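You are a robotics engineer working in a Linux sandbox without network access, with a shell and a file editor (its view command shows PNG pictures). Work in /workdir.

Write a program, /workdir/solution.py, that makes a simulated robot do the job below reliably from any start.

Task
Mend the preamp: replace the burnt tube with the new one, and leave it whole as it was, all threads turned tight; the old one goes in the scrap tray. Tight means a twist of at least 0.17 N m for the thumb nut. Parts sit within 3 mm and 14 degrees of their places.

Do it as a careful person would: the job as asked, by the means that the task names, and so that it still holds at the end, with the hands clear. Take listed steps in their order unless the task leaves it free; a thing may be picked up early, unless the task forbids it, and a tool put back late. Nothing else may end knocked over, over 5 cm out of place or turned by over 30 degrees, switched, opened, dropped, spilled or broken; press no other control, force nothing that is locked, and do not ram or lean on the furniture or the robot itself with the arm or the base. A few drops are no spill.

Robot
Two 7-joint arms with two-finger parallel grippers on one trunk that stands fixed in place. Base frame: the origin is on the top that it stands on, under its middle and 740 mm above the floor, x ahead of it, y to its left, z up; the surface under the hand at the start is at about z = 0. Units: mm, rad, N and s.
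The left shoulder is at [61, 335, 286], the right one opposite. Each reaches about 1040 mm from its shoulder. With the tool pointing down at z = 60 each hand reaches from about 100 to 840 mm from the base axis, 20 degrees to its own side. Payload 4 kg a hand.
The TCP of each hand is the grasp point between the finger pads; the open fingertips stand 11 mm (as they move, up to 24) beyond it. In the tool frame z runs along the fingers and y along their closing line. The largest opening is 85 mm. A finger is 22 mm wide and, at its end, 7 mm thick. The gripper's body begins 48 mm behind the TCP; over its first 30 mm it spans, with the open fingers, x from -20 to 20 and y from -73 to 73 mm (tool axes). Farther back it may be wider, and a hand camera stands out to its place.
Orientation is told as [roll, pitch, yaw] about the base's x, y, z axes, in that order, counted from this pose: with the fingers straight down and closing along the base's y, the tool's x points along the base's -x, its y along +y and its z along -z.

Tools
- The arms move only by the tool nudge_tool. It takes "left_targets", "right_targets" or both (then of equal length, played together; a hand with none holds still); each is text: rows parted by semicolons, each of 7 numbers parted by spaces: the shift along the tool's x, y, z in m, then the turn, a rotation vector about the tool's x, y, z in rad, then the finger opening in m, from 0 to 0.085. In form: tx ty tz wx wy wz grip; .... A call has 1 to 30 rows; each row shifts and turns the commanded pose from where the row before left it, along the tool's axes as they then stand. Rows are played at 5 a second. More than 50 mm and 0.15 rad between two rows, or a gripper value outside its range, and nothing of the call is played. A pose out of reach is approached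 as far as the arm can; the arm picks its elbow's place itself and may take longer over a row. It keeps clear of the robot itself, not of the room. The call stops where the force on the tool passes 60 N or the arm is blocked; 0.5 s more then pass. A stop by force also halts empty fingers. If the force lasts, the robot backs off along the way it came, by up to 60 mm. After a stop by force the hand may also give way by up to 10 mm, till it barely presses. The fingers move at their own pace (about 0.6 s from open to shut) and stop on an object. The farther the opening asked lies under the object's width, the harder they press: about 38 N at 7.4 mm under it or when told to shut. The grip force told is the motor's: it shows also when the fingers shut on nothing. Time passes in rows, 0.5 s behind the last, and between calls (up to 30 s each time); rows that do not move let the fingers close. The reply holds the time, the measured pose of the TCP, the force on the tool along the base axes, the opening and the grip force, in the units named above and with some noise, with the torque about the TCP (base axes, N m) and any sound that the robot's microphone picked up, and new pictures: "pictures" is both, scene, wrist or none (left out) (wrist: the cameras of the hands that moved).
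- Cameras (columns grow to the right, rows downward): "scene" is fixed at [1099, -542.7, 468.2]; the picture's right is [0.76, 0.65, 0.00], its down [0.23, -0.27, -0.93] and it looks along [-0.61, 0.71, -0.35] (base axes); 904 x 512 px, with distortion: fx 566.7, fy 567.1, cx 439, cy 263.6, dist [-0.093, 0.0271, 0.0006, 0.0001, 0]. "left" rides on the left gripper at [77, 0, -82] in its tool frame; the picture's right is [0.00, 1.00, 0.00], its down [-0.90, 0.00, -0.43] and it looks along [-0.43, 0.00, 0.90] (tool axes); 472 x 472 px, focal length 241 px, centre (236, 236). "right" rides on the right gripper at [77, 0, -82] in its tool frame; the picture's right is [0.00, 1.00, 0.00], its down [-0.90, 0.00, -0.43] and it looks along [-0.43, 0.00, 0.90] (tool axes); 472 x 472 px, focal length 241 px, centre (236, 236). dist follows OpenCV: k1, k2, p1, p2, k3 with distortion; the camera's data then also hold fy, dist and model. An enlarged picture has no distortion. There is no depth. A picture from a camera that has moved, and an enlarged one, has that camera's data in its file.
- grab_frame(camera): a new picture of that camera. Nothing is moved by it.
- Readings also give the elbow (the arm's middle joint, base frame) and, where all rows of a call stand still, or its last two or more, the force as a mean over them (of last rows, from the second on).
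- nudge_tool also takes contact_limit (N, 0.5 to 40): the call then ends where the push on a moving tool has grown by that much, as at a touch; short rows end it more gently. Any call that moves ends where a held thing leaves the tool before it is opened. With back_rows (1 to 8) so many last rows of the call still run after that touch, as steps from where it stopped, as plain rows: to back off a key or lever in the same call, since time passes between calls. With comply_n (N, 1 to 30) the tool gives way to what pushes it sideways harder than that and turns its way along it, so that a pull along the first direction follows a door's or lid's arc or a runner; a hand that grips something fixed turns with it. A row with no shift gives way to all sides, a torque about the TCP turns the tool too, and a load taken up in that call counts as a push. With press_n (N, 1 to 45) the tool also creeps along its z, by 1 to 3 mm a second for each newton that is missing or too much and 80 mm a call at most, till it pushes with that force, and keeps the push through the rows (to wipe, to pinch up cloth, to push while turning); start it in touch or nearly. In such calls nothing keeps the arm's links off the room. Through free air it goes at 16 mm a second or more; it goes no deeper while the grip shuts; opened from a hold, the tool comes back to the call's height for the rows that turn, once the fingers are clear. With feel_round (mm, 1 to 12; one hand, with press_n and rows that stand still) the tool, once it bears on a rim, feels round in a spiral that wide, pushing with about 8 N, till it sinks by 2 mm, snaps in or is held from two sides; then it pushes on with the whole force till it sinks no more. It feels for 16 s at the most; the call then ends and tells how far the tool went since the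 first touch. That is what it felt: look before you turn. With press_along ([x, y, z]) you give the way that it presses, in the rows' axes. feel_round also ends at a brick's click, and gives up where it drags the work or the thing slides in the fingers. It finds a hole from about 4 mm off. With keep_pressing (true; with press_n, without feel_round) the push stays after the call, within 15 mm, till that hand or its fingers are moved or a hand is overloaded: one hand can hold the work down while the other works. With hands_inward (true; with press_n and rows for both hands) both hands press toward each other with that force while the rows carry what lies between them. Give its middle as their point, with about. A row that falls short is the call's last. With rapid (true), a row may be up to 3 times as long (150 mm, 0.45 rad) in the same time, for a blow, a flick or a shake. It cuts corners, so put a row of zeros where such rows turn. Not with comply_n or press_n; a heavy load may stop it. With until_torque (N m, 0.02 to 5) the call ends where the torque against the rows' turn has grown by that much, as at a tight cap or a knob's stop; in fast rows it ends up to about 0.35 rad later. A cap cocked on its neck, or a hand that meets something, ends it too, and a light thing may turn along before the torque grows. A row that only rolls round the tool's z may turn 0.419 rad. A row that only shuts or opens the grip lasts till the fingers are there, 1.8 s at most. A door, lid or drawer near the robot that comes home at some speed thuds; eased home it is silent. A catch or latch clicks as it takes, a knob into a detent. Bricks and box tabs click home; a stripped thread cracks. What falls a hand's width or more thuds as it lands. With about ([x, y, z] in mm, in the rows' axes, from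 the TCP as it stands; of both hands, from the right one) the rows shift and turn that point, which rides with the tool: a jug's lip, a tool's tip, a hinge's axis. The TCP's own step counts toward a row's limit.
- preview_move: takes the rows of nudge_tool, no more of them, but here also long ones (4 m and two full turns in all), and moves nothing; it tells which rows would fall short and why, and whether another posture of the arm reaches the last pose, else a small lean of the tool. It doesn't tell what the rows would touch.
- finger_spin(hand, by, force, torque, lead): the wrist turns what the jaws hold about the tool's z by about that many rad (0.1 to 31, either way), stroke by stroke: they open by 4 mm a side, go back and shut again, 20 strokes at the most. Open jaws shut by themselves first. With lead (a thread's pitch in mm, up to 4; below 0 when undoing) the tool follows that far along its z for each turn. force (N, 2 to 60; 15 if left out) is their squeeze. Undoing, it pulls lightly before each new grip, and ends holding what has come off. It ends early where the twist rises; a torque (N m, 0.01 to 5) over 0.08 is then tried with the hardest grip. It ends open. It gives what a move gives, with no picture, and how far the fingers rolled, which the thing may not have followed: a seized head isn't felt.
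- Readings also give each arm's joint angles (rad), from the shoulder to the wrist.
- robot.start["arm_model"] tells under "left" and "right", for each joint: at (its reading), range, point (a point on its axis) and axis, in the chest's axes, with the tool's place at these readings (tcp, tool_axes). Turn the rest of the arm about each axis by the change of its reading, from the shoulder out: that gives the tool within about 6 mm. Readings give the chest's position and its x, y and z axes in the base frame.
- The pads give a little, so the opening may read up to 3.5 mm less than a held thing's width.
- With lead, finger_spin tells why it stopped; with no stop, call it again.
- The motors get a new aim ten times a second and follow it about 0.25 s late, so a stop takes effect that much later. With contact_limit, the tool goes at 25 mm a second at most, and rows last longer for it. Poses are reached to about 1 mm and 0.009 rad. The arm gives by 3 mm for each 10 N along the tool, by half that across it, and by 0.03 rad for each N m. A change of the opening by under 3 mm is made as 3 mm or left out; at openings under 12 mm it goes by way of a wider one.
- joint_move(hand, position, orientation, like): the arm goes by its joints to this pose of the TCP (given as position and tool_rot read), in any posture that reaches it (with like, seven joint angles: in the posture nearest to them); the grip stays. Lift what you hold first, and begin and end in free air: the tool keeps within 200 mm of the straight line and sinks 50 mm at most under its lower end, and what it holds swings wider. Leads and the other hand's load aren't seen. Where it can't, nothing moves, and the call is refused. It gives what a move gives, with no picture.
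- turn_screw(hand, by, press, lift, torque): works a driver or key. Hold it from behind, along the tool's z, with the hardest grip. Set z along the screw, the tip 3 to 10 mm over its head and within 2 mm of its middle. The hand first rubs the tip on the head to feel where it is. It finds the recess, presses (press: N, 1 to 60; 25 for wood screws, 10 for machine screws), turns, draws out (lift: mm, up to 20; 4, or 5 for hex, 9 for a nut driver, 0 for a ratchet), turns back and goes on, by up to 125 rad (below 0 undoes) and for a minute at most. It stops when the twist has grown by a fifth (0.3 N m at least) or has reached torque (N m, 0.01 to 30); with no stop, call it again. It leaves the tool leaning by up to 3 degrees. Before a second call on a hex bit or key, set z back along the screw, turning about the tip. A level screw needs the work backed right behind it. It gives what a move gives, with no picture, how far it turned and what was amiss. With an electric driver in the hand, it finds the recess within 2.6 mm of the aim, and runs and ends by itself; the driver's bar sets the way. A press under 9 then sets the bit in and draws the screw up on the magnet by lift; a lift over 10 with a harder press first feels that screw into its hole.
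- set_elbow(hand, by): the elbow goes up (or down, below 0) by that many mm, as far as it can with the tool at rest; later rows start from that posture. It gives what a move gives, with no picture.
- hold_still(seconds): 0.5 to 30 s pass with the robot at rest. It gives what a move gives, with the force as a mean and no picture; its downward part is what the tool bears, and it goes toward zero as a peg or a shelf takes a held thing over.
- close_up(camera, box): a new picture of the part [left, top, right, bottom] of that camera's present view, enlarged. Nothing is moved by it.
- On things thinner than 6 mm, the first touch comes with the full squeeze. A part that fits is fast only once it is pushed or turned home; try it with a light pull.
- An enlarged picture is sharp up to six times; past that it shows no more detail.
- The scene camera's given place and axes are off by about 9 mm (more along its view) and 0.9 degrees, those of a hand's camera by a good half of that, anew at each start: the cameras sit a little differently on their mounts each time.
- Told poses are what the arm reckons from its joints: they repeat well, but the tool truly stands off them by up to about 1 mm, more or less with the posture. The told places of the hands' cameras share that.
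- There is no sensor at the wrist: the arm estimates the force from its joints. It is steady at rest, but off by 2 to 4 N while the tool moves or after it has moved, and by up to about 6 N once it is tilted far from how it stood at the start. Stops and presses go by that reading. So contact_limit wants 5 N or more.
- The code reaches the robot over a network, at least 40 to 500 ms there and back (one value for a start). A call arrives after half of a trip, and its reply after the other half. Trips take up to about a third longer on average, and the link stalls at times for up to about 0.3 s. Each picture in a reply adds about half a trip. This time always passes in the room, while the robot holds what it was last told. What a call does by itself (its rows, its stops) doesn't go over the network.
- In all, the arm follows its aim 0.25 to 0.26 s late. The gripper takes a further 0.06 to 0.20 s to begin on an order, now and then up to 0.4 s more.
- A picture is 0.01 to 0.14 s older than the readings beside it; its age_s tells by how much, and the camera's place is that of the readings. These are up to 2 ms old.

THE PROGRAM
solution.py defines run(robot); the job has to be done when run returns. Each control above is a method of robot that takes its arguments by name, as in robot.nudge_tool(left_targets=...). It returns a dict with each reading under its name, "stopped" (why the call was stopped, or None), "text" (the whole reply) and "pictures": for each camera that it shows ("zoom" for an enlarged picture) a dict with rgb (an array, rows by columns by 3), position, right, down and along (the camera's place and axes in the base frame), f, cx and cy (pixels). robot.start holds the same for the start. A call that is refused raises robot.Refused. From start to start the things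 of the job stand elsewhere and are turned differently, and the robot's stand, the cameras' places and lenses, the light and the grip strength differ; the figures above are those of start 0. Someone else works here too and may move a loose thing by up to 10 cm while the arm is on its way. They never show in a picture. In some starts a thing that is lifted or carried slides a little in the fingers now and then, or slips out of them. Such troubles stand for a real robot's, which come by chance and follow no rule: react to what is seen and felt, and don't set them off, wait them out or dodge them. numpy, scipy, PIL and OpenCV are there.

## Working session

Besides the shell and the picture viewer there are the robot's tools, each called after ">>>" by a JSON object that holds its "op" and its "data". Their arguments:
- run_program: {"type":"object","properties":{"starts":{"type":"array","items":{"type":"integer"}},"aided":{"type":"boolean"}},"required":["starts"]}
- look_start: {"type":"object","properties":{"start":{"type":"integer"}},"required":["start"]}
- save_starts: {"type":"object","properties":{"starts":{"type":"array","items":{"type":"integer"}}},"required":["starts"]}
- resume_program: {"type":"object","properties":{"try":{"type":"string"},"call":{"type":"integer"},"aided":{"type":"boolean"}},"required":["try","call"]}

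Start 0 reads:
time_s: 0.0
left_position: [350.9, 135.8, 412.6]
left_tool_rot: [0.0, 0.0, 0.0]
left_force: [0.0, 0.0, 0.0]
left_moment: [0.0, 0.0, 0.0]
left_opening: 85.3
left_grip_force: 0.0
left_joint angles: [0.208, 0.106, -0.431, 1.419, 0.044, 1.627, 2.508]
left_elbow: [102.0, 327.0, 705.0]
right_position: [439.0, -135.7, 331.5]
right_tool_rot: [0.0, 0.0, 0.0]
right_force: [0.0, 0.0, 0.0]
right_moment: [0.0, 0.0, 0.0]
right_opening: 85.3
right_grip_force: 0.2
right_joint angles: [-0.021, 0.358, -0.714, 1.433, 0.234, 1.438, 2.449]
right_elbow: [203.1, -340.0, 681.0]
chest position: [-0.1, -0.1, 285.8]
chest axes: [[1.0, 0.0, 0.0], [0.0, 1.0, 0.0], [0.0, 0.0, 1.0]]
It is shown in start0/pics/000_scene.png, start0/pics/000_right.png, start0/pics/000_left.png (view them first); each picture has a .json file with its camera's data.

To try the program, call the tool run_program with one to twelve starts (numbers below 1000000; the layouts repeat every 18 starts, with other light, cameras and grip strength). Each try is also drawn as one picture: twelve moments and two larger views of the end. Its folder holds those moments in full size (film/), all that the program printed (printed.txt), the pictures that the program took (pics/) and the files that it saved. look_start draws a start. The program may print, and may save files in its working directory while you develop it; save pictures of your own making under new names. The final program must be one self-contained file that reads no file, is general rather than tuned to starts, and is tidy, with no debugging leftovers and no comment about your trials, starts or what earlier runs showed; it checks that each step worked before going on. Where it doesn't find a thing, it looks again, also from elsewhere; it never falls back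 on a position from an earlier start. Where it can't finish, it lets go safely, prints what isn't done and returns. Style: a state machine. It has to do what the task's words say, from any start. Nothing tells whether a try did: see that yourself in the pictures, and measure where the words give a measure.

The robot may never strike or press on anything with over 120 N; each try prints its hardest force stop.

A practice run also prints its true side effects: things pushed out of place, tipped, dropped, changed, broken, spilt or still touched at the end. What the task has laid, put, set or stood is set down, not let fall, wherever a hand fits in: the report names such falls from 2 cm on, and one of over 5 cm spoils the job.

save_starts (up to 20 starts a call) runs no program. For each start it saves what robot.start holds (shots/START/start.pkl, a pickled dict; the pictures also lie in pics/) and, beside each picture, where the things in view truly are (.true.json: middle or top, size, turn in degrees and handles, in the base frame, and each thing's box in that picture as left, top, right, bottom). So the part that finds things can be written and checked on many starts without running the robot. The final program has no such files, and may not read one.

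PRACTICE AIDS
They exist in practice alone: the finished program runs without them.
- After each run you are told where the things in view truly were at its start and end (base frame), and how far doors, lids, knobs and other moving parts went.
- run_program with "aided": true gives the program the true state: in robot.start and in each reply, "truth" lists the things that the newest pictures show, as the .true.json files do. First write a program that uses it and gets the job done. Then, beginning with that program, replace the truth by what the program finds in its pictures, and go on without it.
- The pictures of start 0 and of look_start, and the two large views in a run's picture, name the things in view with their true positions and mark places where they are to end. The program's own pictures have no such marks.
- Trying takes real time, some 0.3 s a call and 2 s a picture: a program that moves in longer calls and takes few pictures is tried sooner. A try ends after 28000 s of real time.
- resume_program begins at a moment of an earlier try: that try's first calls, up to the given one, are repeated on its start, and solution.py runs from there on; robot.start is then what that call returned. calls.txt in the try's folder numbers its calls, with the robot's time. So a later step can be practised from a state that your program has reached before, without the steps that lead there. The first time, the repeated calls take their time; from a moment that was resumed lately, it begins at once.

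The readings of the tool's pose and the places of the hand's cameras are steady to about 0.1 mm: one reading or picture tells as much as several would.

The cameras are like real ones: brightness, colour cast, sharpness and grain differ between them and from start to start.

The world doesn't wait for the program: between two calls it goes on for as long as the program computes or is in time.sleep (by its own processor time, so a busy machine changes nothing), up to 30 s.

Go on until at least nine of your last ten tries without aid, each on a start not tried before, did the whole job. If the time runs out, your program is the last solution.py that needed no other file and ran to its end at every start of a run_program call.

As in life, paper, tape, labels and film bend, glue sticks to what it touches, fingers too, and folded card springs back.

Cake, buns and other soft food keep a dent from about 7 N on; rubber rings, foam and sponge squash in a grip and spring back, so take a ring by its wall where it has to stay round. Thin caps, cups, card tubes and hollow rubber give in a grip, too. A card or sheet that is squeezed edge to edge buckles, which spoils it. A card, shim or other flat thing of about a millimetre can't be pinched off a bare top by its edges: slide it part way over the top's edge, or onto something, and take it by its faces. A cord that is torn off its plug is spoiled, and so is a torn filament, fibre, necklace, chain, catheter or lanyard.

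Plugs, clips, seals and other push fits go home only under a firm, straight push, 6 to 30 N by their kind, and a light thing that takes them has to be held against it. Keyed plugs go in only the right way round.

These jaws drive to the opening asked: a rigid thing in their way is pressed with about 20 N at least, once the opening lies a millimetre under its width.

```bash
cd /workdir; ls -laR . | head -50; cat start0/pics/*.json; nproc; python3 -c "import cv2, numpy, scipy; print(cv2.__version__, numpy.__version__, scipy.__version__)"
```

```text
.:
total 16
drwxr-xr-x  4 agent agent 4096 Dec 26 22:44 .
drwxr-xr-x 22 root  root  4096 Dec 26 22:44 ..
drwxr-xr-x  2 agent agent 4096 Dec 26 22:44 pics
drwxr-xr-x  3 agent agent 4096 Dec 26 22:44 start0

./pics:
total 8
drwxr-xr-x 2 agent agent 4096 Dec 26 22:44 .
drwxr-xr-x 4 agent agent 4096 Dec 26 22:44 ..

./start0:
total 12
drwxr-xr-x 3 agent agent 4096 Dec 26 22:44 .
drwxr-xr-x 4 agent agent 4096 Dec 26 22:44 ..
drwxr-xr-x 2 agent agent 4096 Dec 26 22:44 pics

./start0/pics:
total 1332
drwxr-xr-x 2 agent agent   4096 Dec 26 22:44 .
drwxr-xr-x 3 agent agent   4096 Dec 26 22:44 ..
-rw-r--r-- 1 agent agent    193 Jan  1  1970 000_left.json
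-rw-r--r-- 1 agent agent 311440 Jan  1  1970 000_left.png
-rw-r--r-- 1 agent agent    195 Jan  1  1970 000_right.json
-rw-r--r-- 1 agent agent 337912 Jan  1  1970 000_right.png
-rw-r--r-- 1 agent agent    272 Jan  1  1970 000_scene.json
-rw-r--r-- 1 agent agent 684074 Jan  1  1970 000_scene.png
{"position": [274.0, 136.5, 492.8], "right": [0.0004, 1.0, -0.0012], "down": [0.9027, 0.0002, 0.4303], "along": [0.4303, -0.0011, -0.9027], "f": 241.4, "cx": 236.0, "cy": 236.0, "age_s": 0.134}{"position": [362.4, -135.8, 413.0], "right": [-0.0005, 1.0, -0.0008], "down": [0.9024, 0.0008, 0.4308], "along": [0.4308, -0.0005, -0.9024], "f": 241.4, "cx": 236.0, "cy": 236.0, "age_s": 0.111}{"position": [1099.0, -542.7, 468.2], "right": [0.7589, 0.6512, 0.0], "down": [0.2312, -0.2694, -0.9349], "along": [-0.6088, 0.7095, -0.355], "f": 566.7, "cx": 439.0, "cy": 263.6, "fy": 567.1, "dist": [-0.093, 0.0271, 0.0006, 0.0001, 0], "model": "radial", "age_s": 0.109}2
4.12.0 2.3.5 1.16.1
```

View /workdir/start0/pics/000_scene.png

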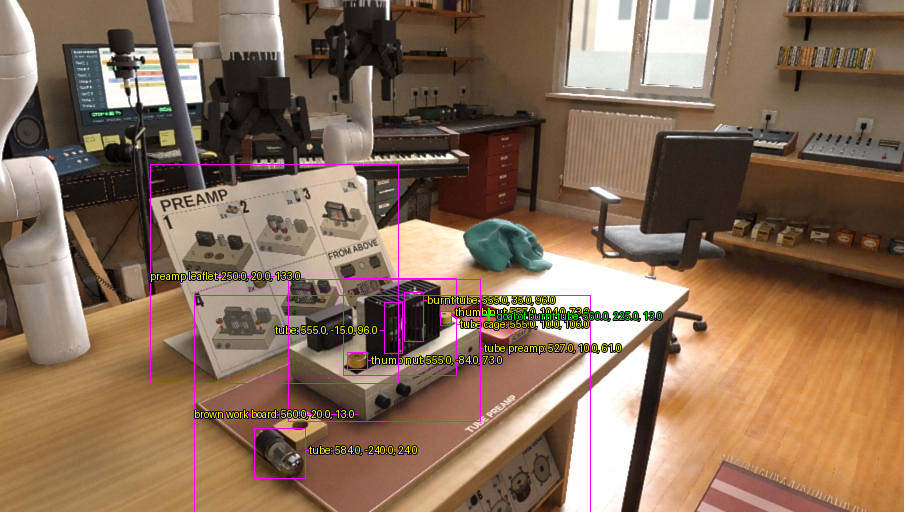

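View /workdir/start0/pics/000_right.png

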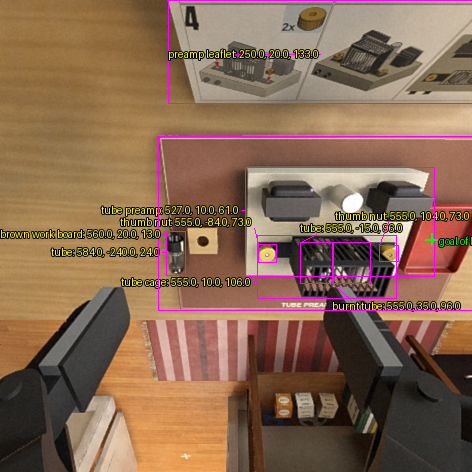

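View /workdir/start0/pics/000_left.png

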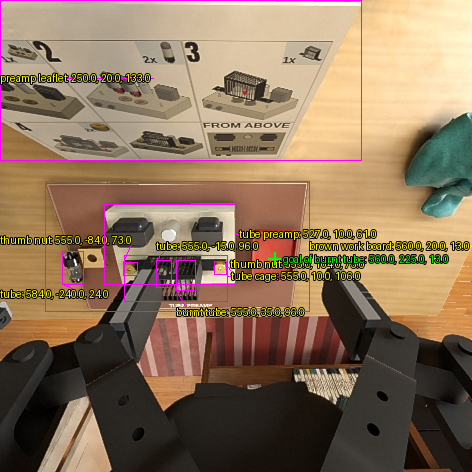

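>>> {"op": "save_starts", "data": {"starts": [0,1,2,3,4,5,6,7,8,9,10,11,12,13,14,15,16,17]}}

```text
shots/0: start.pkl, pics/000_scene.true.json, pics/000_right.true.json, pics/000_left.true.json
shots/1: start.pkl, pics/000_scene.true.json, pics/000_right.true.json, pics/000_left.true.json
shots/2: start.pkl, pics/000_scene.true.json, pics/000_right.true.json, pics/000_left.true.json
shots/3: start.pkl, pics/000_scene.true.json, pics/000_right.true.json, pics/000_left.true.json
shots/4: start.pkl, pics/000_scene.true.json, pics/000_right.true.json, pics/000_left.true.json
shots/5: start.pkl, pics/000_scene.true.json, pics/000_right.true.json, pics/000_left.true.json
shots/6: start.pkl, pics/000_scene.true.json, pics/000_right.true.json, pics/000_left.true.json
shots/7: start.pkl, pics/000_scene.true.json, pics/000_right.true.json, pics/000_left.true.json
shots/8: start.pkl, pics/000_scene.true.json, pics/000_right.true.json, pics/000_left.true.json
shots/9: start.pkl, pics/000_scene.true.json, pics/000_right.true.json, pics/000_left.true.json
shots/10: start.pkl, pics/000_scene.true.json, pics/000_right.true.json, pics/000_left.true.json
shots/11: start.pkl, pics/000_scene.true.json, pics/000_right.true.json, pics/000_left.true.json
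shots/12: start.pkl, pics/000_scene.true.json, pics/000_right.true.json, pics/000_left.true.json
shots/13: start.pkl, pics/000_scene.true.json, pics/000_right.true.json, pics/000_left.true.json
shots/14: start.pkl, pics/000_scene.true.json, pics/000_right.true.json, pics/000_left.true.json
shots/15: start.pkl, pics/000_scene.true.json, pics/000_right.true.json, pics/000_left.true.json
shots/16: start.pkl, pics/000_scene.true.json, pics/000_right.true.json, pics/000_left.true.json
shots/17: start.pkl, pics/000_scene.true.json, pics/000_right.true.json, pics/000_left.true.json
```

```bash
cd /workdir; ls -R shots/0; python3 -m json.tool shots/0/pics/000_scene.true.json | tr -d ' \n' | sed 's/},{/},\n{/g'; echo; python3 -c "
import pickle
s=pickle.load(open('shots/0/start.pkl','rb'))
for k,v in s.items():
    if k=='pictures':
        for c,p in v.items(): print(c,{a:(b.shape if a=='rgb' else b) for a,b in p.items()})
    else: print(k,v)
"
```

```text
shots/0:
pics
start.pkl

shots/0/pics:
000_left.json
000_left.png
000_left.true.json
000_right.json
000_right.png
000_right.true.json
000_scene.json
000_scene.png
000_scene.true.json
{"time_s":0.0,"things":[{"name":"tubecage","centre":[555.0,10.0,106.0],"size":[216.0,50.0,86.0],"yaw":90.0,"tilt":0,"foot_top_z":[63.0,149.0],"box":[343,278,456,375]},
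{"name":"tube","centre":[555.0,-15.0,96.0],"size":[31.0,31.0,83.0],"yaw":90.0,"tilt":0,"foot_top_z":[54.0,138.0],"box":[384,302,402,353]},
{"name":"tube","centre":[584.0,-240.0,24.0],"size":[31.0,31.0,83.0],"yaw":-90.0,"tilt":92,"foot_top_z":[2.0,47.0],"box":[254,428,305,478]},
{"name":"thumbnut","centre":[555.0,-84.0,73.0],"size":[25.0,25.0,15.0],"yaw":90.0,"tilt":0,"foot_top_z":[66.0,81.0],"box":[347,352,367,369]},
{"name":"thumbnut","centre":[555.0,104.0,73.0],"size":[25.0,25.0,15.0],"yaw":90.0,"tilt":0,"foot_top_z":[66.0,81.0],"box":[440,311,451,325]},
{"name":"burnttube","centre":[555.0,35.0,96.0],"size":[31.0,31.0,83.0],"yaw":90.0,"tilt":0,"foot_top_z":[54.0,138.0],"box":[404,292,423,341]},
{"name":"scraptray","top":[560.0,225.0,13.0],"size":[92.0,122.0],"yaw":90.0},
{"name":"tubepreamp","centre":[527.0,10.0,61.0],"size":[250.0,184.0,104.0],"yaw":90.0,"tilt":0,"foot_top_z":[9.0,113.0],"box":[288,279,480,421]},
{"name":"preampleaflet","centre":[250.0,20.0,133.0],"size":[420.0,193.0,265.0],"yaw":90.0,"tilt":0,"foot_top_z":[0.0,265.0],"box":[150,164,398,383]},
{"name":"brownworkboard","centre":[560.0,20.0,13.0],"size":[540.0,340.0,25.0],"yaw":90.0,"tilt":0,"foot_top_z":[0.0,25.0],"box":[194,295,590,533]}]}
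stopped None
text time_s: 0.0
left_position: [350.9, 135.8, 412.6]
left_tool_rot: [0.0, 0.0, 0.0]
left_force: [0.0, 0.0, 0.0]
left_moment: [0.0, 0.0, 0.0]
left_opening: 85.3
left_grip_force: 0.0
left_joint angles: [0.208, 0.106, -0.431, 1.419, 0.044, 1.627, 2.508]
left_elbow: [102.0, 327.0, 705.0]
right_position: [439.0, -135.7, 331.5]
right_tool_rot: [0.0, 0.0, 0.0]
right_force: [0.0, 0.0, 0.0]
right_moment: [0.0, 0.0, 0.0]
right_opening: 85.3
right_grip_force: 0.2
right_joint angles: [-0.021, 0.358, -0.714, 1.433, 0.234, 1.438, 2.449]
right_elbow: [203.1, -340.0, 681.0]
chest position: [-0.1, -0.1, 285.8]
chest axes: [[1.0, 0.0, 0.0], [0.0, 1.0, 0.0], [0.0, 0.0, 1.0]]
time_s 0.0
left_position [350.9, 135.8, 412.6]
left_tool_rot [0.0, 0.0, 0.0]
left_force [0.0, 0.0, 0.0]
left_moment [0.0, 0.0, 0.0]
left_opening 85.3
left_grip_force 0.0
left_joint angles [0.208, 0.106, -0.431, 1.419, 0.044, 1.627, 2.508]
left_elbow [102.0, 327.0, 705.0]
right_position [439.0, -135.7, 331.5]
right_tool_rot [0.0, 0.0, 0.0]
right_force [0.0, 0.0, 0.0]
right_moment [0.0, 0.0, 0.0]
right_opening 85.3
right_grip_force 0.2
right_joint angles [-0.021, 0.358, -0.714, 1.433, 0.234, 1.438, 2.449]
right_elbow [203.1, -340.0, 681.0]
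chest position [-0.1, -0.1, 285.8]
chest axes [[1.0, 0.0, 0.0], [0.0, 1.0, 0.0], [0.0, 0.0, 1.0]]
scene {'position': array([1099. , -542.7,  468.2]), 'right': array([0.7589, 0.6512, 0.    ]), 'down': array([ 0.2312, -0.2694, -0.9349]), 'along': array([-0.6088,  0.7095, -0.355 ]), 'f': 566.7, 'cx': 439.0, 'cy': 263.6, 'fy': 567.1, 'dist': array([-0.093 ,  0.0271,  0.0006,  0.0001,  0.    ]), 'model': 'radial', 'age_s': 0.109, 'rgb': (512, 904, 3)}
right {'position': array([ 362.4, -135.8,  413. ]), 'right': array([-5.e-04,  1.e+00, -8.e-04]), 'down': array([9.024e-01, 8.000e-04, 4.308e-01]), 'along': array([ 4.308e-01, -5.000e-04, -9.024e-01]), 'f': 241.4, 'cx': 236.0, 'cy': 236.0, 'age_s': 0.111, 'rgb': (472, 472, 3)}
left {'position': array([274. , 136.5, 492.8]), 'right': array([ 4.0e-04,  1.0e+00, -1.2e-03]), 'down': array([9.027e-01, 2.000e-04, 4.303e-01]), 'along': array([ 0.4303, -0.0011, -0.9027]), 'f': 241.4, 'cx': 236.0, 'cy': 236.0, 'age_s': 0.134, 'rgb': (472, 472, 3)}
arm_model {'left': {'at': [0.20769, 0.10559, -0.43075, 1.41948, 0.04328, 1.62612, 2.50786], 'range': [[-3.05433, 3.05433], [-2.19911, 2.19911], [-3.05433, 3.05433], [0.03491, 2.53073], [-3.05433, 3.05433], [-2.04204, 2.04204], [-3.05433, 3.05433]], 'point': [[60.0, 330.0, -128.3], [61.1, 335.3, 0.0], [84.1, 336.9, 209.2], [102.1, 327.2, 418.7], [265.9, 198.8, 430.5], [351.1, 136.0, 436.4], [350.9, 135.8, 268.9]], 'axis': [[0.0, 0.0, -1.0], [0.2063, 0.9785, 0.0], [0.1032, -0.0218, 0.9944], [0.5937, 0.8035, -0.044], [0.8045, -0.5914, 0.0552], [0.5923, 0.8057, -0.0008], [-0.0006, -0.0006, -1.0]], 'slides': [False, False, False, False, False, False, False], 'tcp': [350.8, 135.7, 126.9], 'tool_axes': [[-1.0, 0.0003, 0.0006], [0.0003, 1.0, -0.0006], [-0.0006, -0.0006, -1.0]]}, 'right': {'at': [-0.02007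, 0.35797, -0.71349, 1.43222, 0.23353, 1.43745, 2.44922], 'range': [[-3.05433, 3.05433], [-2.19911, 2.19911], [-3.05433, 3.05433], [0.03491, 2.53073], [-3.05433, 3.05433], [-2.04204, 2.04204], [-3.05433, 3.05433]], 'point': [[60.0, -330.0, -128.3], [59.9, -335.4, 0.0], [133.5, -343.2, 197.1], [203.4, -339.8, 395.6], [358.5, -203.0, 369.3], [439.2, -135.8, 355.2], [439.1, -135.7, 187.8]], 'axis': [[0.0, 0.0, 1.0], [0.0201, 0.9998, 0.0], [-0.3503, 0.0071, -0.9366], [-0.5977, 0.7683, 0.2293], [-0.7627, -0.633, 0.133], [-0.6387, 0.7695, -0.0001], [0.0, 0.0001, 1.0]], 'slides': [False, False, False, False, False, False, False], 'tcp': [439.1, -135.7, 45.7], 'tool_axes': [[-1.0, -0.0004, 0.0], [-0.0004, 1.0, -0.0001], [0.0, -0.0001, -1.0]]}}
```

```bash
cd /workdir; python3 -c "
import json,pickle
for i in range(18):
    t=json.load(open(f'shots/{i}/pics/000_scene.true.json'))
    s=pickle.load(open(f'shots/{i}/start.pkl','rb'))
    print('==',i,s['left_position'],s['left_tool_rot'],s['right_position'],s['right_tool_rot'],s['pictures']['scene']['position'],s['pictures']['left']['f'],s['pictures']['right']['f'], s['chest position'])
    for th in t['things']:
        print('   ',th['name'],th.get('centre',th.get('top')),th['size'],th['yaw'],th.get('tilt'),th.get('foot_top_z'))
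"
python3 -c "
from PIL import Image
import pickle
for k in range(3):
    W=Image.new('RGB',(904*2,512*3))
    for j in range(6):
        s=pickle.load(open(f'shots/{k*6+j}/start.pkl','rb'))
        W.paste(Image.fromarray(s['pictures']['scene']['rgb']),(904*(j%2),512*(j//2)))
    W.save(f'/tmp/sc{k}.png')
for c in ['left','right']:
  for k in range(2):
    W=Image.new('RGB',(472*3,472*3))
    for j in range(9):
        s=pickle.load(open(f'shots/{k*9+j}/start.pkl','rb'))
        W.paste(Image.fromarray(s['pictures'][c]['rgb']),(472*(j%3),472*(j//3)))
    W.save(f'/tmp/{c}{k}.png')
"
```

```text
== 0 [350.9, 135.8, 412.6] [0.0, 0.0, 0.0] [439.0, -135.7, 331.5] [0.0, 0.0, 0.0] [1099.  -542.7  468.2] 241.4 241.4 [-0.1, -0.1, 285.8]
    tube cage [555.0, 10.0, 106.0] [216.0, 50.0, 86.0] 90.0 0 [63.0, 149.0]
    tube [555.0, -15.0, 96.0] [31.0, 31.0, 83.0] 90.0 0 [54.0, 138.0]
    tube [584.0, -240.0, 24.0] [31.0, 31.0, 83.0] -90.0 92 [2.0, 47.0]
    thumb nut [555.0, -84.0, 73.0] [25.0, 25.0, 15.0] 90.0 0 [66.0, 81.0]
    thumb nut [555.0, 104.0, 73.0] [25.0, 25.0, 15.0] 90.0 0 [66.0, 81.0]
    burnt tube [555.0, 35.0, 96.0] [31.0, 31.0, 83.0] 90.0 0 [54.0, 138.0]
    scrap tray [560.0, 225.0, 13.0] [92.0, 122.0] 90.0 None None
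    tube preamp [527.0, 10.0, 61.0] [250.0, 184.0, 104.0] 90.0 0 [9.0, 113.0]
    preamp leaflet [250.0, 20.0, 133.0] [420.0, 193.0, 265.0] 90.0 0 [0.0, 265.0]
    brown work board [560.0, 20.0, 13.0] [540.0, 340.0, 25.0] 90.0 0 [0.0, 25.0]
== 1 [342.3, 156.4, 434.7] [-0.002, 0.001, 0.002] [367.8, -80.2, 372.8] [0.0, 0.002, -0.002] [1017.1  635.8  532. ] 241.4 241.4 [-0.0, -0.1, 285.9]
    tube cage [555.0, 60.0, 106.0] [216.0, 50.0, 86.0] 90.0 0 [63.0, 149.0]
    tube [555.0, 35.0, 96.0] [31.0, 31.0, 83.0] 90.0 0 [54.0, 138.0]
    tube [599.0, -233.0, 19.0] [31.0, 31.0, 83.0] -156.0 83 [-7.0, 44.0]
    thumb nut [555.0, -34.0, 73.0] [25.0, 25.0, 15.0] 90.0 0 [66.0, 81.0]
    thumb nut [555.0, 154.0, 73.0] [25.0, 25.0, 15.0] 90.0 0 [66.0, 81.0]
    burnt tube [555.0, 85.0, 96.0] [31.0, 31.0, 83.0] 90.0 0 [54.0, 138.0]
    scrap tray [560.0, 275.0, 13.0] [92.0, 122.0] 90.0 None None
    preamp leaflet [250.0, 70.0, 133.0] [420.0, 193.0, 265.0] 90.0 0 [0.0, 265.0]
    tube preamp [527.0, 60.0, 61.0] [250.0, 184.0, 104.0] 90.0 0 [9.0, 113.0]
    brown work board [560.0, 70.0, 13.0] [540.0, 340.0, 25.0] 90.0 0 [0.0, 25.0]
== 2 [412.0, 203.1, 352.4] [-0.002, -0.002, -0.002] [438.9, -137.3, 333.1] [0.0, -0.002, 0.002] [1227.1  835.4  670.6] 241.4 241.4 [0.0, 0.0, 285.7]
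    tube cage [555.0, 10.0, 106.0] [216.0, 50.0, 86.0] 90.0 0 [63.0, 149.0]
    tube [555.0, -15.0, 96.0] [31.0, 31.0, 83.0] 90.0 0 [54.0, 138.0]
    tube [522.0, -169.0, 24.0] [31.0, 31.0, 83.0] -12.0 92 [5.0, 43.0]
    thumb nut [555.0, -84.0, 73.0] [25.0, 25.0, 15.0] 90.0 0 [66.0, 81.0]
    thumb nut [555.0, 104.0, 73.0] [25.0, 25.0, 15.0] 90.0 0 [66.0, 81.0]
    burnt tube [555.0, 35.0, 96.0] [31.0, 31.0, 83.0] 90.0 0 [54.0, 138.0]
    scrap tray [560.0, 225.0, 13.0] [92.0, 122.0] 90.0 None None
    tube preamp [527.0, 10.0, 61.0] [250.0, 184.0, 104.0] 90.0 0 [9.0, 113.0]
    preamp leaflet [250.0, 20.0, 133.0] [420.0, 193.0, 265.0] 90.0 0 [0.0, 265.0]
    scrap tray [560.0, 225.0, 20.0] [100.0, 130.0, 22.0] 90.0 0 [9.0, 31.0]
    brown work board [560.0, 20.0, 13.0] [540.0, 340.0, 25.0] 90.0 0 [0.0, 25.0]
== 3 [338.4, 162.9, 411.3] [-0.002, -0.002, 0.0] [432.1, -157.5, 353.5] [0.002, -0.002, 0.0] [1281.8 -831.8  521.6] 241.4 241.4 [-0.1, -0.1, 285.7]
    tube cage [555.0, 10.0, 106.0] [216.0, 50.0, 86.0] 90.0 0 [63.0, 149.0]
    tube [555.0, -15.0, 96.0] [31.0, 31.0, 83.0] 90.0 0 [54.0, 138.0]
    tube [463.0, -213.0, 24.0] [31.0, 31.0, 83.0] -141.0 92 [3.0, 45.0]
    thumb nut [555.0, -84.0, 73.0] [25.0, 25.0, 15.0] 90.0 0 [66.0, 81.0]
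    thumb nut [555.0, 104.0, 73.0] [25.0, 25.0, 15.0] 90.0 0 [66.0, 81.0]
    burnt tube [555.0, 35.0, 96.0] [31.0, 31.0, 83.0] 90.0 0 [54.0, 138.0]
    scrap tray [560.0, 225.0, 13.0] [92.0, 122.0] 90.0 None None
    tube preamp [527.0, 10.0, 61.0] [250.0, 184.0, 104.0] 90.0 0 [9.0, 113.0]
    preamp leaflet [250.0, 20.0, 133.0] [420.0, 193.0, 265.0] 90.0 0 [0.0, 265.0]
    brown work board [560.0, 20.0, 13.0] [540.0, 340.0, 25.0] 90.0 0 [0.0, 25.0]
== 4 [435.0, 147.9, 359.0] [0.0, 0.0, 0.0] [392.6, -240.1, 388.8] [0.002, -0.002, 0.0] [1065.4 -695.7  428.6] 241.4 241.4 [0.0, 0.0, 285.9]
    tube cage [555.0, -40.0, 106.0] [216.0, 50.0, 86.0] 90.0 0 [63.0, 149.0]
    tube [555.0, -65.0, 96.0] [31.0, 31.0, 83.0] 90.0 0 [54.0, 138.0]
    tube [507.0, -346.0, 15.0] [31.0, 31.0, 83.0] -96.0 92 [-8.0, 38.0]
    thumb nut [555.0, -134.0, 73.0] [25.0, 25.0, 15.0] 90.0 0 [66.0, 81.0]
    thumb nut [555.0, 54.0, 73.0] [25.0, 25.0, 15.0] 90.0 0 [66.0, 81.0]
    burnt tube [555.0, -15.0, 96.0] [31.0, 31.0, 83.0] 90.0 0 [54.0, 138.0]
    scrap tray [560.0, 175.0, 13.0] [92.0, 122.0] 90.0 None None
    scrap tray [560.0, 175.0, 20.0] [100.0, 130.0, 22.0] 90.0 0 [9.0, 31.0]
    preamp leaflet [250.0, -30.0, 133.0] [420.0, 193.0, 265.0] 90.0 0 [0.0, 265.0]
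    tube preamp [527.0, -40.0, 61.0] [250.0, 184.0, 104.0] 90.0 0 [9.0, 113.0]
    brown work board [560.0, -30.0, 13.0] [540.0, 340.0, 25.0] 90.0 0 [0.0, 25.0]
== 5 [324.3, 191.2, 424.5] [0.0, 0.0, 0.0] [353.2, -130.0, 412.7] [0.0, -0.002, 0.0] [380.9 806.8 470.1] 241.4 241.4 [-0.1, -0.2, 286.0]
    tube cage [456.0, 46.0, 106.0] [216.0, 50.0, 86.0] 135.0 0 [63.0, 149.0]
    tube [474.0, 28.0, 96.0] [31.0, 31.0, 83.0] 135.0 0 [54.0, 138.0]
    tube [731.0, -155.0, 15.0] [31.0, 31.0, 83.0] 170.0 92 [-7.0, 38.0]
    thumb nut [523.0, -21.0, 73.0] [25.0, 25.0, 15.0] 135.0 0 [66.0, 81.0]
    thumb nut [390.0, 112.0, 73.0] [25.0, 25.0, 15.0] 135.0 0 [66.0, 81.0]
    burnt tube [438.0, 64.0, 96.0] [31.0, 31.0, 83.0] 135.0 0 [54.0, 138.0]
    scrap tray [308.0, 202.0, 13.0] [92.0, 122.0] 135.0 None None
    preamp leaflet [234.0, -162.0, 133.0] [420.0, 193.0, 265.0] 135.0 0 [0.0, 265.0]
    tube preamp [436.0, 26.0, 61.0] [250.0, 184.0, 104.0] 135.0 0 [9.0, 113.0]
    scrap tray [308.0, 202.0, 20.0] [100.0, 130.0, 22.0] 135.0 0 [9.0, 31.0]
== 6 [414.5, 198.5, 352.9] [0.0, 0.002, 0.0] [358.3, -113.5, 434.3] [-0.002, 0.003, 0.0] [1103.2  642.5  473.4] 241.4 241.4 [0.1, -0.0, 285.8]
    tube cage [555.0, 60.0, 106.0] [216.0, 50.0, 86.0] 90.0 0 [63.0, 149.0]
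    tube [555.0, 35.0, 96.0] [31.0, 31.0, 83.0] 90.0 0 [54.0, 138.0]
    tube [635.0, -122.0, 24.0] [31.0, 31.0, 83.0] -93.0 93 [0.0, 48.0]
    thumb nut [555.0, -34.0, 73.0] [25.0, 25.0, 15.0] 90.0 0 [66.0, 81.0]
    thumb nut [555.0, 154.0, 73.0] [25.0, 25.0, 15.0] 90.0 0 [66.0, 81.0]
    burnt tube [555.0, 85.0, 96.0] [31.0, 31.0, 83.0] 90.0 0 [54.0, 138.0]
    scrap tray [560.0, 275.0, 13.0] [92.0, 122.0] 90.0 None None
    preamp leaflet [250.0, 70.0, 133.0] [420.0, 193.0, 265.0] 90.0 0 [0.0, 265.0]
    tube preamp [527.0, 60.0, 61.0] [250.0, 184.0, 104.0] 90.0 0 [9.0, 113.0]
    scrap tray [560.0, 275.0, 20.0] [100.0, 130.0, 22.0] 90.0 0 [9.0, 31.0]
    brown work board [560.0, 70.0, 13.0] [540.0, 340.0, 25.0] 90.0 0 [0.0, 25.0]
== 7 [308.0, 215.7, 421.9] [0.0, 0.0, 0.0] [374.1, -45.3, 404.6] [-0.002, 0.0, -0.002] [1071.6  619.7  553.2] 241.4 241.4 [0.0, -0.0, 285.9]
    tube cage [555.0, 110.0, 106.0] [216.0, 50.0, 86.0] 90.0 0 [63.0, 149.0]
    tube [555.0, 85.0, 96.0] [31.0, 31.0, 83.0] 90.0 0 [54.0, 138.0]
    tube [562.0, -293.0, 15.0] [31.0, 31.0, 83.0] 96.0 92 [-8.0, 39.0]
    thumb nut [555.0, 16.0, 73.0] [25.0, 25.0, 15.0] 90.0 0 [66.0, 81.0]
    thumb nut [555.0, 204.0, 73.0] [25.0, 25.0, 15.0] 90.0 0 [66.0, 81.0]
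    burnt tube [555.0, 135.0, 96.0] [31.0, 31.0, 83.0] 90.0 0 [54.0, 138.0]
    scrap tray [560.0, 325.0, 13.0] [92.0, 122.0] 90.0 None None
    preamp leaflet [250.0, 120.0, 133.0] [420.0, 193.0, 265.0] 90.0 0 [0.0, 265.0]
    tube preamp [527.0, 110.0, 61.0] [250.0, 184.0, 104.0] 90.0 0 [9.0, 113.0]
== 8 [472.8, 268.4, 355.6] [-0.002, -0.002, 0.0] [498.8, -335.2, 355.5] [-0.002, 0.0, 0.0] [ 956.7 -646.3  564.4] 241.4 241.4 [-0.0, 0.1, 285.7]
    tube cage [505.0, 60.0, 106.0] [216.0, 50.0, 86.0] 90.0 0 [63.0, 149.0]
    tube [505.0, 35.0, 96.0] [31.0, 31.0, 83.0] 90.0 0 [54.0, 138.0]
    tube [442.0, -199.0, 22.0] [31.0, 31.0, 83.0] -145.0 89 [3.0, 42.0]
    thumb nut [505.0, -34.0, 73.0] [25.0, 25.0, 15.0] 90.0 0 [66.0, 81.0]
    thumb nut [505.0, 154.0, 73.0] [25.0, 25.0, 15.0] 90.0 0 [66.0, 81.0]
    burnt tube [505.0, 85.0, 96.0] [31.0, 31.0, 83.0] 90.0 0 [54.0, 138.0]
    scrap tray [510.0, 275.0, 13.0] [92.0, 122.0] 90.0 None None
    scrap tray [510.0, 275.0, 20.0] [100.0, 130.0, 22.0] 90.0 0 [9.0, 31.0]
    tube preamp [477.0, 60.0, 61.0] [250.0, 184.0, 104.0] 90.0 0 [9.0, 113.0]
    brown work board [510.0, 70.0, 13.0] [540.0, 340.0, 25.0] 90.0 0 [0.0, 25.0]
    preamp leaflet [200.0, 70.0, 133.0] [420.0, 193.0, 265.0] 90.0 0 [0.0, 265.0]
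== 9 [408.5, 212.1, 360.9] [0.001, 0.0, 0.003] [422.6, -181.7, 355.2] [0.0, -0.002, 0.002] [982.6 591.1 503.3] 241.4 241.4 [-0.1, 0.1, 285.7]
    tube cage [505.0, 10.0, 106.0] [216.0, 50.0, 86.0] 90.0 0 [63.0, 149.0]
    tube [505.0, -15.0, 96.0] [31.0, 31.0, 83.0] 90.0 0 [54.0, 138.0]
    tube [434.0, -194.0, 24.0] [31.0, 31.0, 83.0] -93.0 92 [2.0, 47.0]
    thumb nut [505.0, -84.0, 73.0] [25.0, 25.0, 15.0] 90.0 0 [66.0, 81.0]
    thumb nut [505.0, 104.0, 73.0] [25.0, 25.0, 15.0] 90.0 0 [66.0, 81.0]
    burnt tube [505.0, 35.0, 96.0] [31.0, 31.0, 83.0] 90.0 0 [54.0, 138.0]
    scrap tray [510.0, 225.0, 13.0] [92.0, 122.0] 90.0 None None
    scrap tray [510.0, 225.0, 20.0] [100.0, 130.0, 22.0] 90.0 0 [9.0, 31.0]
    tube preamp [477.0, 10.0, 61.0] [250.0, 184.0, 104.0] 90.0 0 [9.0, 113.0]
    preamp leaflet [200.0, 20.0, 133.0] [420.0, 193.0, 265.0] 90.0 0 [0.0, 265.0]
    brown work board [510.0, 20.0, 13.0] [540.0, 340.0, 25.0] 90.0 0 [0.0, 25.0]
== 10 [334.3, 172.3, 364.7] [0.0, 0.0, 0.002] [365.9, -87.4, 354.7] [-0.002, -0.002, 0.0] [1274.   -42.   449.9] 241.4 241.4 [0.1, -0.3, 285.8]
    tube cage [456.0, 46.0, 106.0] [216.0, 50.0, 86.0] 135.0 0 [63.0, 149.0]
    tube [474.0, 28.0, 96.0] [31.0, 31.0, 83.0] 135.0 0 [54.0, 138.0]
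    tube [683.0, -129.0, 19.0] [31.0, 31.0, 83.0] 12.0 100 [-4.0, 43.0]
    thumb nut [523.0, -21.0, 73.0] [25.0, 25.0, 15.0] 135.0 0 [66.0, 81.0]
    thumb nut [390.0, 112.0, 73.0] [25.0, 25.0, 15.0] 135.0 0 [66.0, 81.0]
    burnt tube [438.0, 64.0, 96.0] [31.0, 31.0, 83.0] 135.0 0 [54.0, 138.0]
    scrap tray [308.0, 202.0, 13.0] [92.0, 122.0] 135.0 None None
    preamp leaflet [234.0, -162.0, 133.0] [420.0, 193.0, 265.0] 135.0 0 [0.0, 265.0]
    tube preamp [436.0, 26.0, 61.0] [250.0, 184.0, 104.0] 135.0 0 [9.0, 113.0]
    scrap tray [308.0, 202.0, 20.0] [100.0, 130.0, 22.0] 135.0 0 [9.0, 31.0]
    brown work board [453.0, 57.0, 13.0] [540.0, 340.0, 25.0] 135.0 0 [0.0, 25.0]
== 11 [421.6, 183.1, 367.2] [0.0, 0.0, 0.0] [366.7, -86.7, 341.1] [0.0, -0.002, 0.002] [1245.2  -92.9  528. ] 241.4 241.4 [-0.1, 0.2, 285.7]
    tube cage [456.0, 46.0, 106.0] [216.0, 50.0, 86.0] 135.0 0 [63.0, 149.0]
    tube [474.0, 28.0, 96.0] [31.0, 31.0, 83.0] 135.0 0 [54.0, 138.0]
    tube [643.0, -178.0, 15.0] [31.0, 31.0, 83.0] -122.0 92 [-5.0, 35.0]
    thumb nut [523.0, -21.0, 73.0] [25.0, 25.0, 15.0] 135.0 0 [66.0, 81.0]
    thumb nut [390.0, 112.0, 73.0] [25.0, 25.0, 15.0] 135.0 0 [66.0, 81.0]
    burnt tube [438.0, 64.0, 96.0] [31.0, 31.0, 83.0] 135.0 0 [54.0, 138.0]
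    scrap tray [308.0, 202.0, 13.0] [92.0, 122.0] 135.0 None None
    preamp leaflet [234.0, -162.0, 133.0] [420.0, 193.0, 265.0] 135.0 0 [0.0, 265.0]
    tube preamp [436.0, 26.0, 61.0] [250.0, 184.0, 104.0] 135.0 0 [9.0, 113.0]
    scrap tray [308.0, 202.0, 20.0] [100.0, 130.0, 22.0] 135.0 0 [9.0, 31.0]
    brown work board [453.0, 57.0, 13.0] [540.0, 340.0, 25.0] 135.0 0 [0.0, 25.0]
== 12 [307.3, 216.9, 408.7] [0.0, 0.0, 0.0] [373.6, -335.1, 390.5] [0.0, -0.002, 0.0] [ 892.6 -683.6  565.9] 241.4 241.4 [0.0, -0.0, 285.9]
    tube cage [505.0, 60.0, 106.0] [216.0, 50.0, 86.0] 90.0 0 [63.0, 149.0]
    tube [505.0, 35.0, 96.0] [31.0, 31.0, 83.0] 90.0 0 [54.0, 138.0]
    tube [454.0, -102.0, 24.0] [31.0, 31.0, 83.0] -58.0 92 [3.0, 45.0]
    thumb nut [505.0, -34.0, 73.0] [25.0, 25.0, 15.0] 90.0 0 [66.0, 81.0]
    thumb nut [505.0, 154.0, 73.0] [25.0, 25.0, 15.0] 90.0 0 [66.0, 81.0]
    burnt tube [505.0, 85.0, 96.0] [31.0, 31.0, 83.0] 90.0 0 [54.0, 138.0]
    scrap tray [510.0, 275.0, 13.0] [92.0, 122.0] 90.0 None None
    preamp leaflet [200.0, 69.0, 133.0] [420.0, 193.0, 265.0] 90.0 0 [0.0, 265.0]
    tube preamp [477.0, 60.0, 61.0] [250.0, 184.0, 104.0] 90.0 0 [9.0, 113.0]
    scrap tray [510.0, 275.0, 20.0] [100.0, 130.0, 22.0] 90.0 0 [9.0, 31.0]
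== 13 [334.1, 172.5, 400.7] [0.0, 0.0, 0.0] [373.5, -335.2, 390.2] [0.0, 0.0, 0.0] [ 971.7 -633.4  568.9] 241.4 241.4 [0.1, -0.0, 285.8]
    tube cage [505.0, 60.0, 106.0] [216.0, 50.0, 86.0] 90.0 0 [63.0, 149.0]
    tube [505.0, 35.0, 96.0] [31.0, 31.0, 83.0] 90.0 0 [54.0, 138.0]
    tube [414.0, -157.0, 24.0] [31.0, 31.0, 83.0] -33.0 92 [4.0, 45.0]
    thumb nut [505.0, -34.0, 73.0] [25.0, 25.0, 15.0] 90.0 0 [66.0, 81.0]
    thumb nut [505.0, 154.0, 73.0] [25.0, 25.0, 15.0] 90.0 0 [66.0, 81.0]
    burnt tube [505.0, 85.0, 96.0] [31.0, 31.0, 83.0] 90.0 0 [54.0, 138.0]
    scrap tray [510.0, 275.0, 13.0] [92.0, 122.0] 90.0 None None
    preamp leaflet [200.0, 69.0, 133.0] [420.0, 193.0, 265.0] 90.0 0 [0.0, 265.0]
    tube preamp [477.0, 60.0, 61.0] [250.0, 184.0, 104.0] 90.0 0 [9.0, 113.0]
    scrap tray [510.0, 275.0, 20.0] [100.0, 130.0, 22.0] 90.0 0 [9.0, 31.0]
    brown work board [510.0, 70.0, 13.0] [540.0, 340.0, 25.0] 90.0 0 [0.0, 25.0]
== 14 [330.5, 179.8, 426.8] [0.0, 0.0, 0.0] [414.2, -201.4, 343.0] [0.0, 0.0, -0.002] [907.1 668.9 506.5] 241.4 241.4 [0.1, 0.0, 285.8]
    tube cage [555.0, 10.0, 106.0] [216.0, 50.0, 86.0] 90.0 0 [63.0, 149.0]
    tube [555.0, -15.0, 96.0] [31.0, 31.0, 83.0] 90.0 0 [54.0, 138.0]
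    tube [504.0, -214.0, 24.0] [31.0, 31.0, 83.0] 151.0 92 [6.0, 42.0]
    thumb nut [555.0, -84.0, 73.0] [25.0, 25.0, 15.0] 90.0 0 [66.0, 81.0]
    thumb nut [555.0, 104.0, 73.0] [25.0, 25.0, 15.0] 90.0 0 [66.0, 81.0]
    burnt tube [555.0, 35.0, 96.0] [31.0, 31.0, 83.0] 90.0 0 [54.0, 138.0]
    scrap tray [560.0, 225.0, 13.0] [92.0, 122.0] 90.0 None None
    preamp leaflet [250.0, 20.0, 133.0] [420.0, 193.0, 265.0] 90.0 0 [0.0, 265.0]
    tube preamp [527.0, 10.0, 61.0] [250.0, 184.0, 104.0] 90.0 0 [9.0, 113.0]
    brown work board [560.0, 20.0, 13.0] [540.0, 340.0, 25.0] 90.0 0 [0.0, 25.0]
== 15 [356.2, 121.7, 384.5] [0.0, 0.0, 0.0] [357.9, -117.0, 384.1] [0.0, -0.002, 0.0] [1003.2  970.3  599.9] 241.4 241.4 [0.2, -0.0, 285.8]
    tube cage [505.0, 10.0, 106.0] [216.0, 50.0, 86.0] 90.0 0 [63.0, 149.0]
    tube [505.0, -15.0, 96.0] [31.0, 31.0, 83.0] 90.0 0 [54.0, 138.0]
    tube [554.0, -276.0, 19.0] [31.0, 31.0, 83.0] -85.0 82 [-2.0, 40.0]
    thumb nut [505.0, -84.0, 73.0] [25.0, 25.0, 15.0] 90.0 0 [66.0, 81.0]
    thumb nut [505.0, 104.0, 73.0] [25.0, 25.0, 15.0] 90.0 0 [66.0, 81.0]
    burnt tube [505.0, 35.0, 96.0] [31.0, 31.0, 83.0] 90.0 0 [54.0, 138.0]
    scrap tray [510.0, 225.0, 13.0] [92.0, 122.0] 90.0 None None
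    preamp leaflet [200.0, 20.0, 133.0] [420.0, 193.0, 265.0] 90.0 0 [0.0, 265.0]
    tube preamp [477.0, 10.0, 61.0] [250.0, 184.0, 104.0] 90.0 0 [9.0, 113.0]
    scrap tray [510.0, 225.0, 20.0] [100.0, 130.0, 22.0] 90.0 0 [9.0, 31.0]
    brown work board [510.0, 20.0, 13.0] [540.0, 340.0, 25.0] 90.0 0 [0.0, 25.0]
== 16 [349.3, 139.6, 382.5] [0.0, 0.0, 0.002] [359.8, -108.8, 424.1] [0.002, -0.002, 0.001] [1071.9 -575.3  449.3] 241.4 241.4 [0.1, -0.0, 285.7]
    tube cage [555.0, 10.0, 106.0] [216.0, 50.0, 86.0] 90.0 0 [63.0, 149.0]
    tube [555.0, -15.0, 96.0] [31.0, 31.0, 83.0] 90.0 0 [54.0, 138.0]
    tube [473.0, -225.0, 24.0] [31.0, 31.0, 83.0] 49.0 92 [3.0, 45.0]
    thumb nut [555.0, -84.0, 73.0] [25.0, 25.0, 15.0] 90.0 0 [66.0, 81.0]
    thumb nut [555.0, 104.0, 73.0] [25.0, 25.0, 15.0] 90.0 0 [66.0, 81.0]
    burnt tube [555.0, 35.0, 96.0] [31.0, 31.0, 83.0] 90.0 0 [54.0, 138.0]
    scrap tray [552.0, 202.0, 13.0] [92.0, 122.0] -87.0 None None
    preamp leaflet [250.0, 20.0, 133.0] [420.0, 193.0, 265.0] 90.0 0 [0.0, 265.0]
    tube preamp [527.0, 10.0, 61.0] [250.0, 184.0, 104.0] 90.0 0 [9.0, 113.0]
    scrap tray [552.0, 202.0, 20.0] [100.0, 130.0, 22.0] -87.0 0 [9.0, 31.0]
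    brown work board [560.0, 20.0, 13.0] [540.0, 340.0, 25.0] 90.0 0 [0.0, 25.0]
== 17 [400.4, 226.0, 382.9] [0.0, 0.0, 0.0] [364.9, -92.2, 362.7] [-0.002, 0.002, 0.0] [1277.7  -21.4  459.2] 241.4 241.4 [0.1, 0.1, 285.8]
    tube cage [456.0, 46.0, 106.0] [216.0, 50.0, 86.0] 135.0 0 [63.0, 149.0]
    tube [474.0, 28.0, 96.0] [31.0, 31.0, 83.0] 135.0 0 [54.0, 138.0]
    tube [686.0, -161.0, 15.0] [31.0, 31.0, 83.0] -46.0 92 [-8.0, 38.0]
    thumb nut [523.0, -21.0, 73.0] [25.0, 25.0, 15.0] 135.0 0 [66.0, 81.0]
    thumb nut [390.0, 112.0, 73.0] [25.0, 25.0, 15.0] 135.0 0 [66.0, 81.0]
    burnt tube [438.0, 64.0, 96.0] [31.0, 31.0, 83.0] 135.0 0 [54.0, 138.0]
    scrap tray [308.0, 202.0, 13.0] [92.0, 122.0] 135.0 None None
    preamp leaflet [234.0, -162.0, 133.0] [420.0, 193.0, 265.0] 135.0 0 [0.0, 265.0]
    tube preamp [436.0, 26.0, 61.0] [250.0, 184.0, 104.0] 135.0 0 [9.0, 113.0]
    scrap tray [308.0, 202.0, 20.0] [100.0, 130.0, 22.0] 135.0 0 [9.0, 31.0]
    brown work board [453.0, 57.0, 13.0] [540.0, 340.0, 25.0] 135.0 0 [0.0, 25.0]
```

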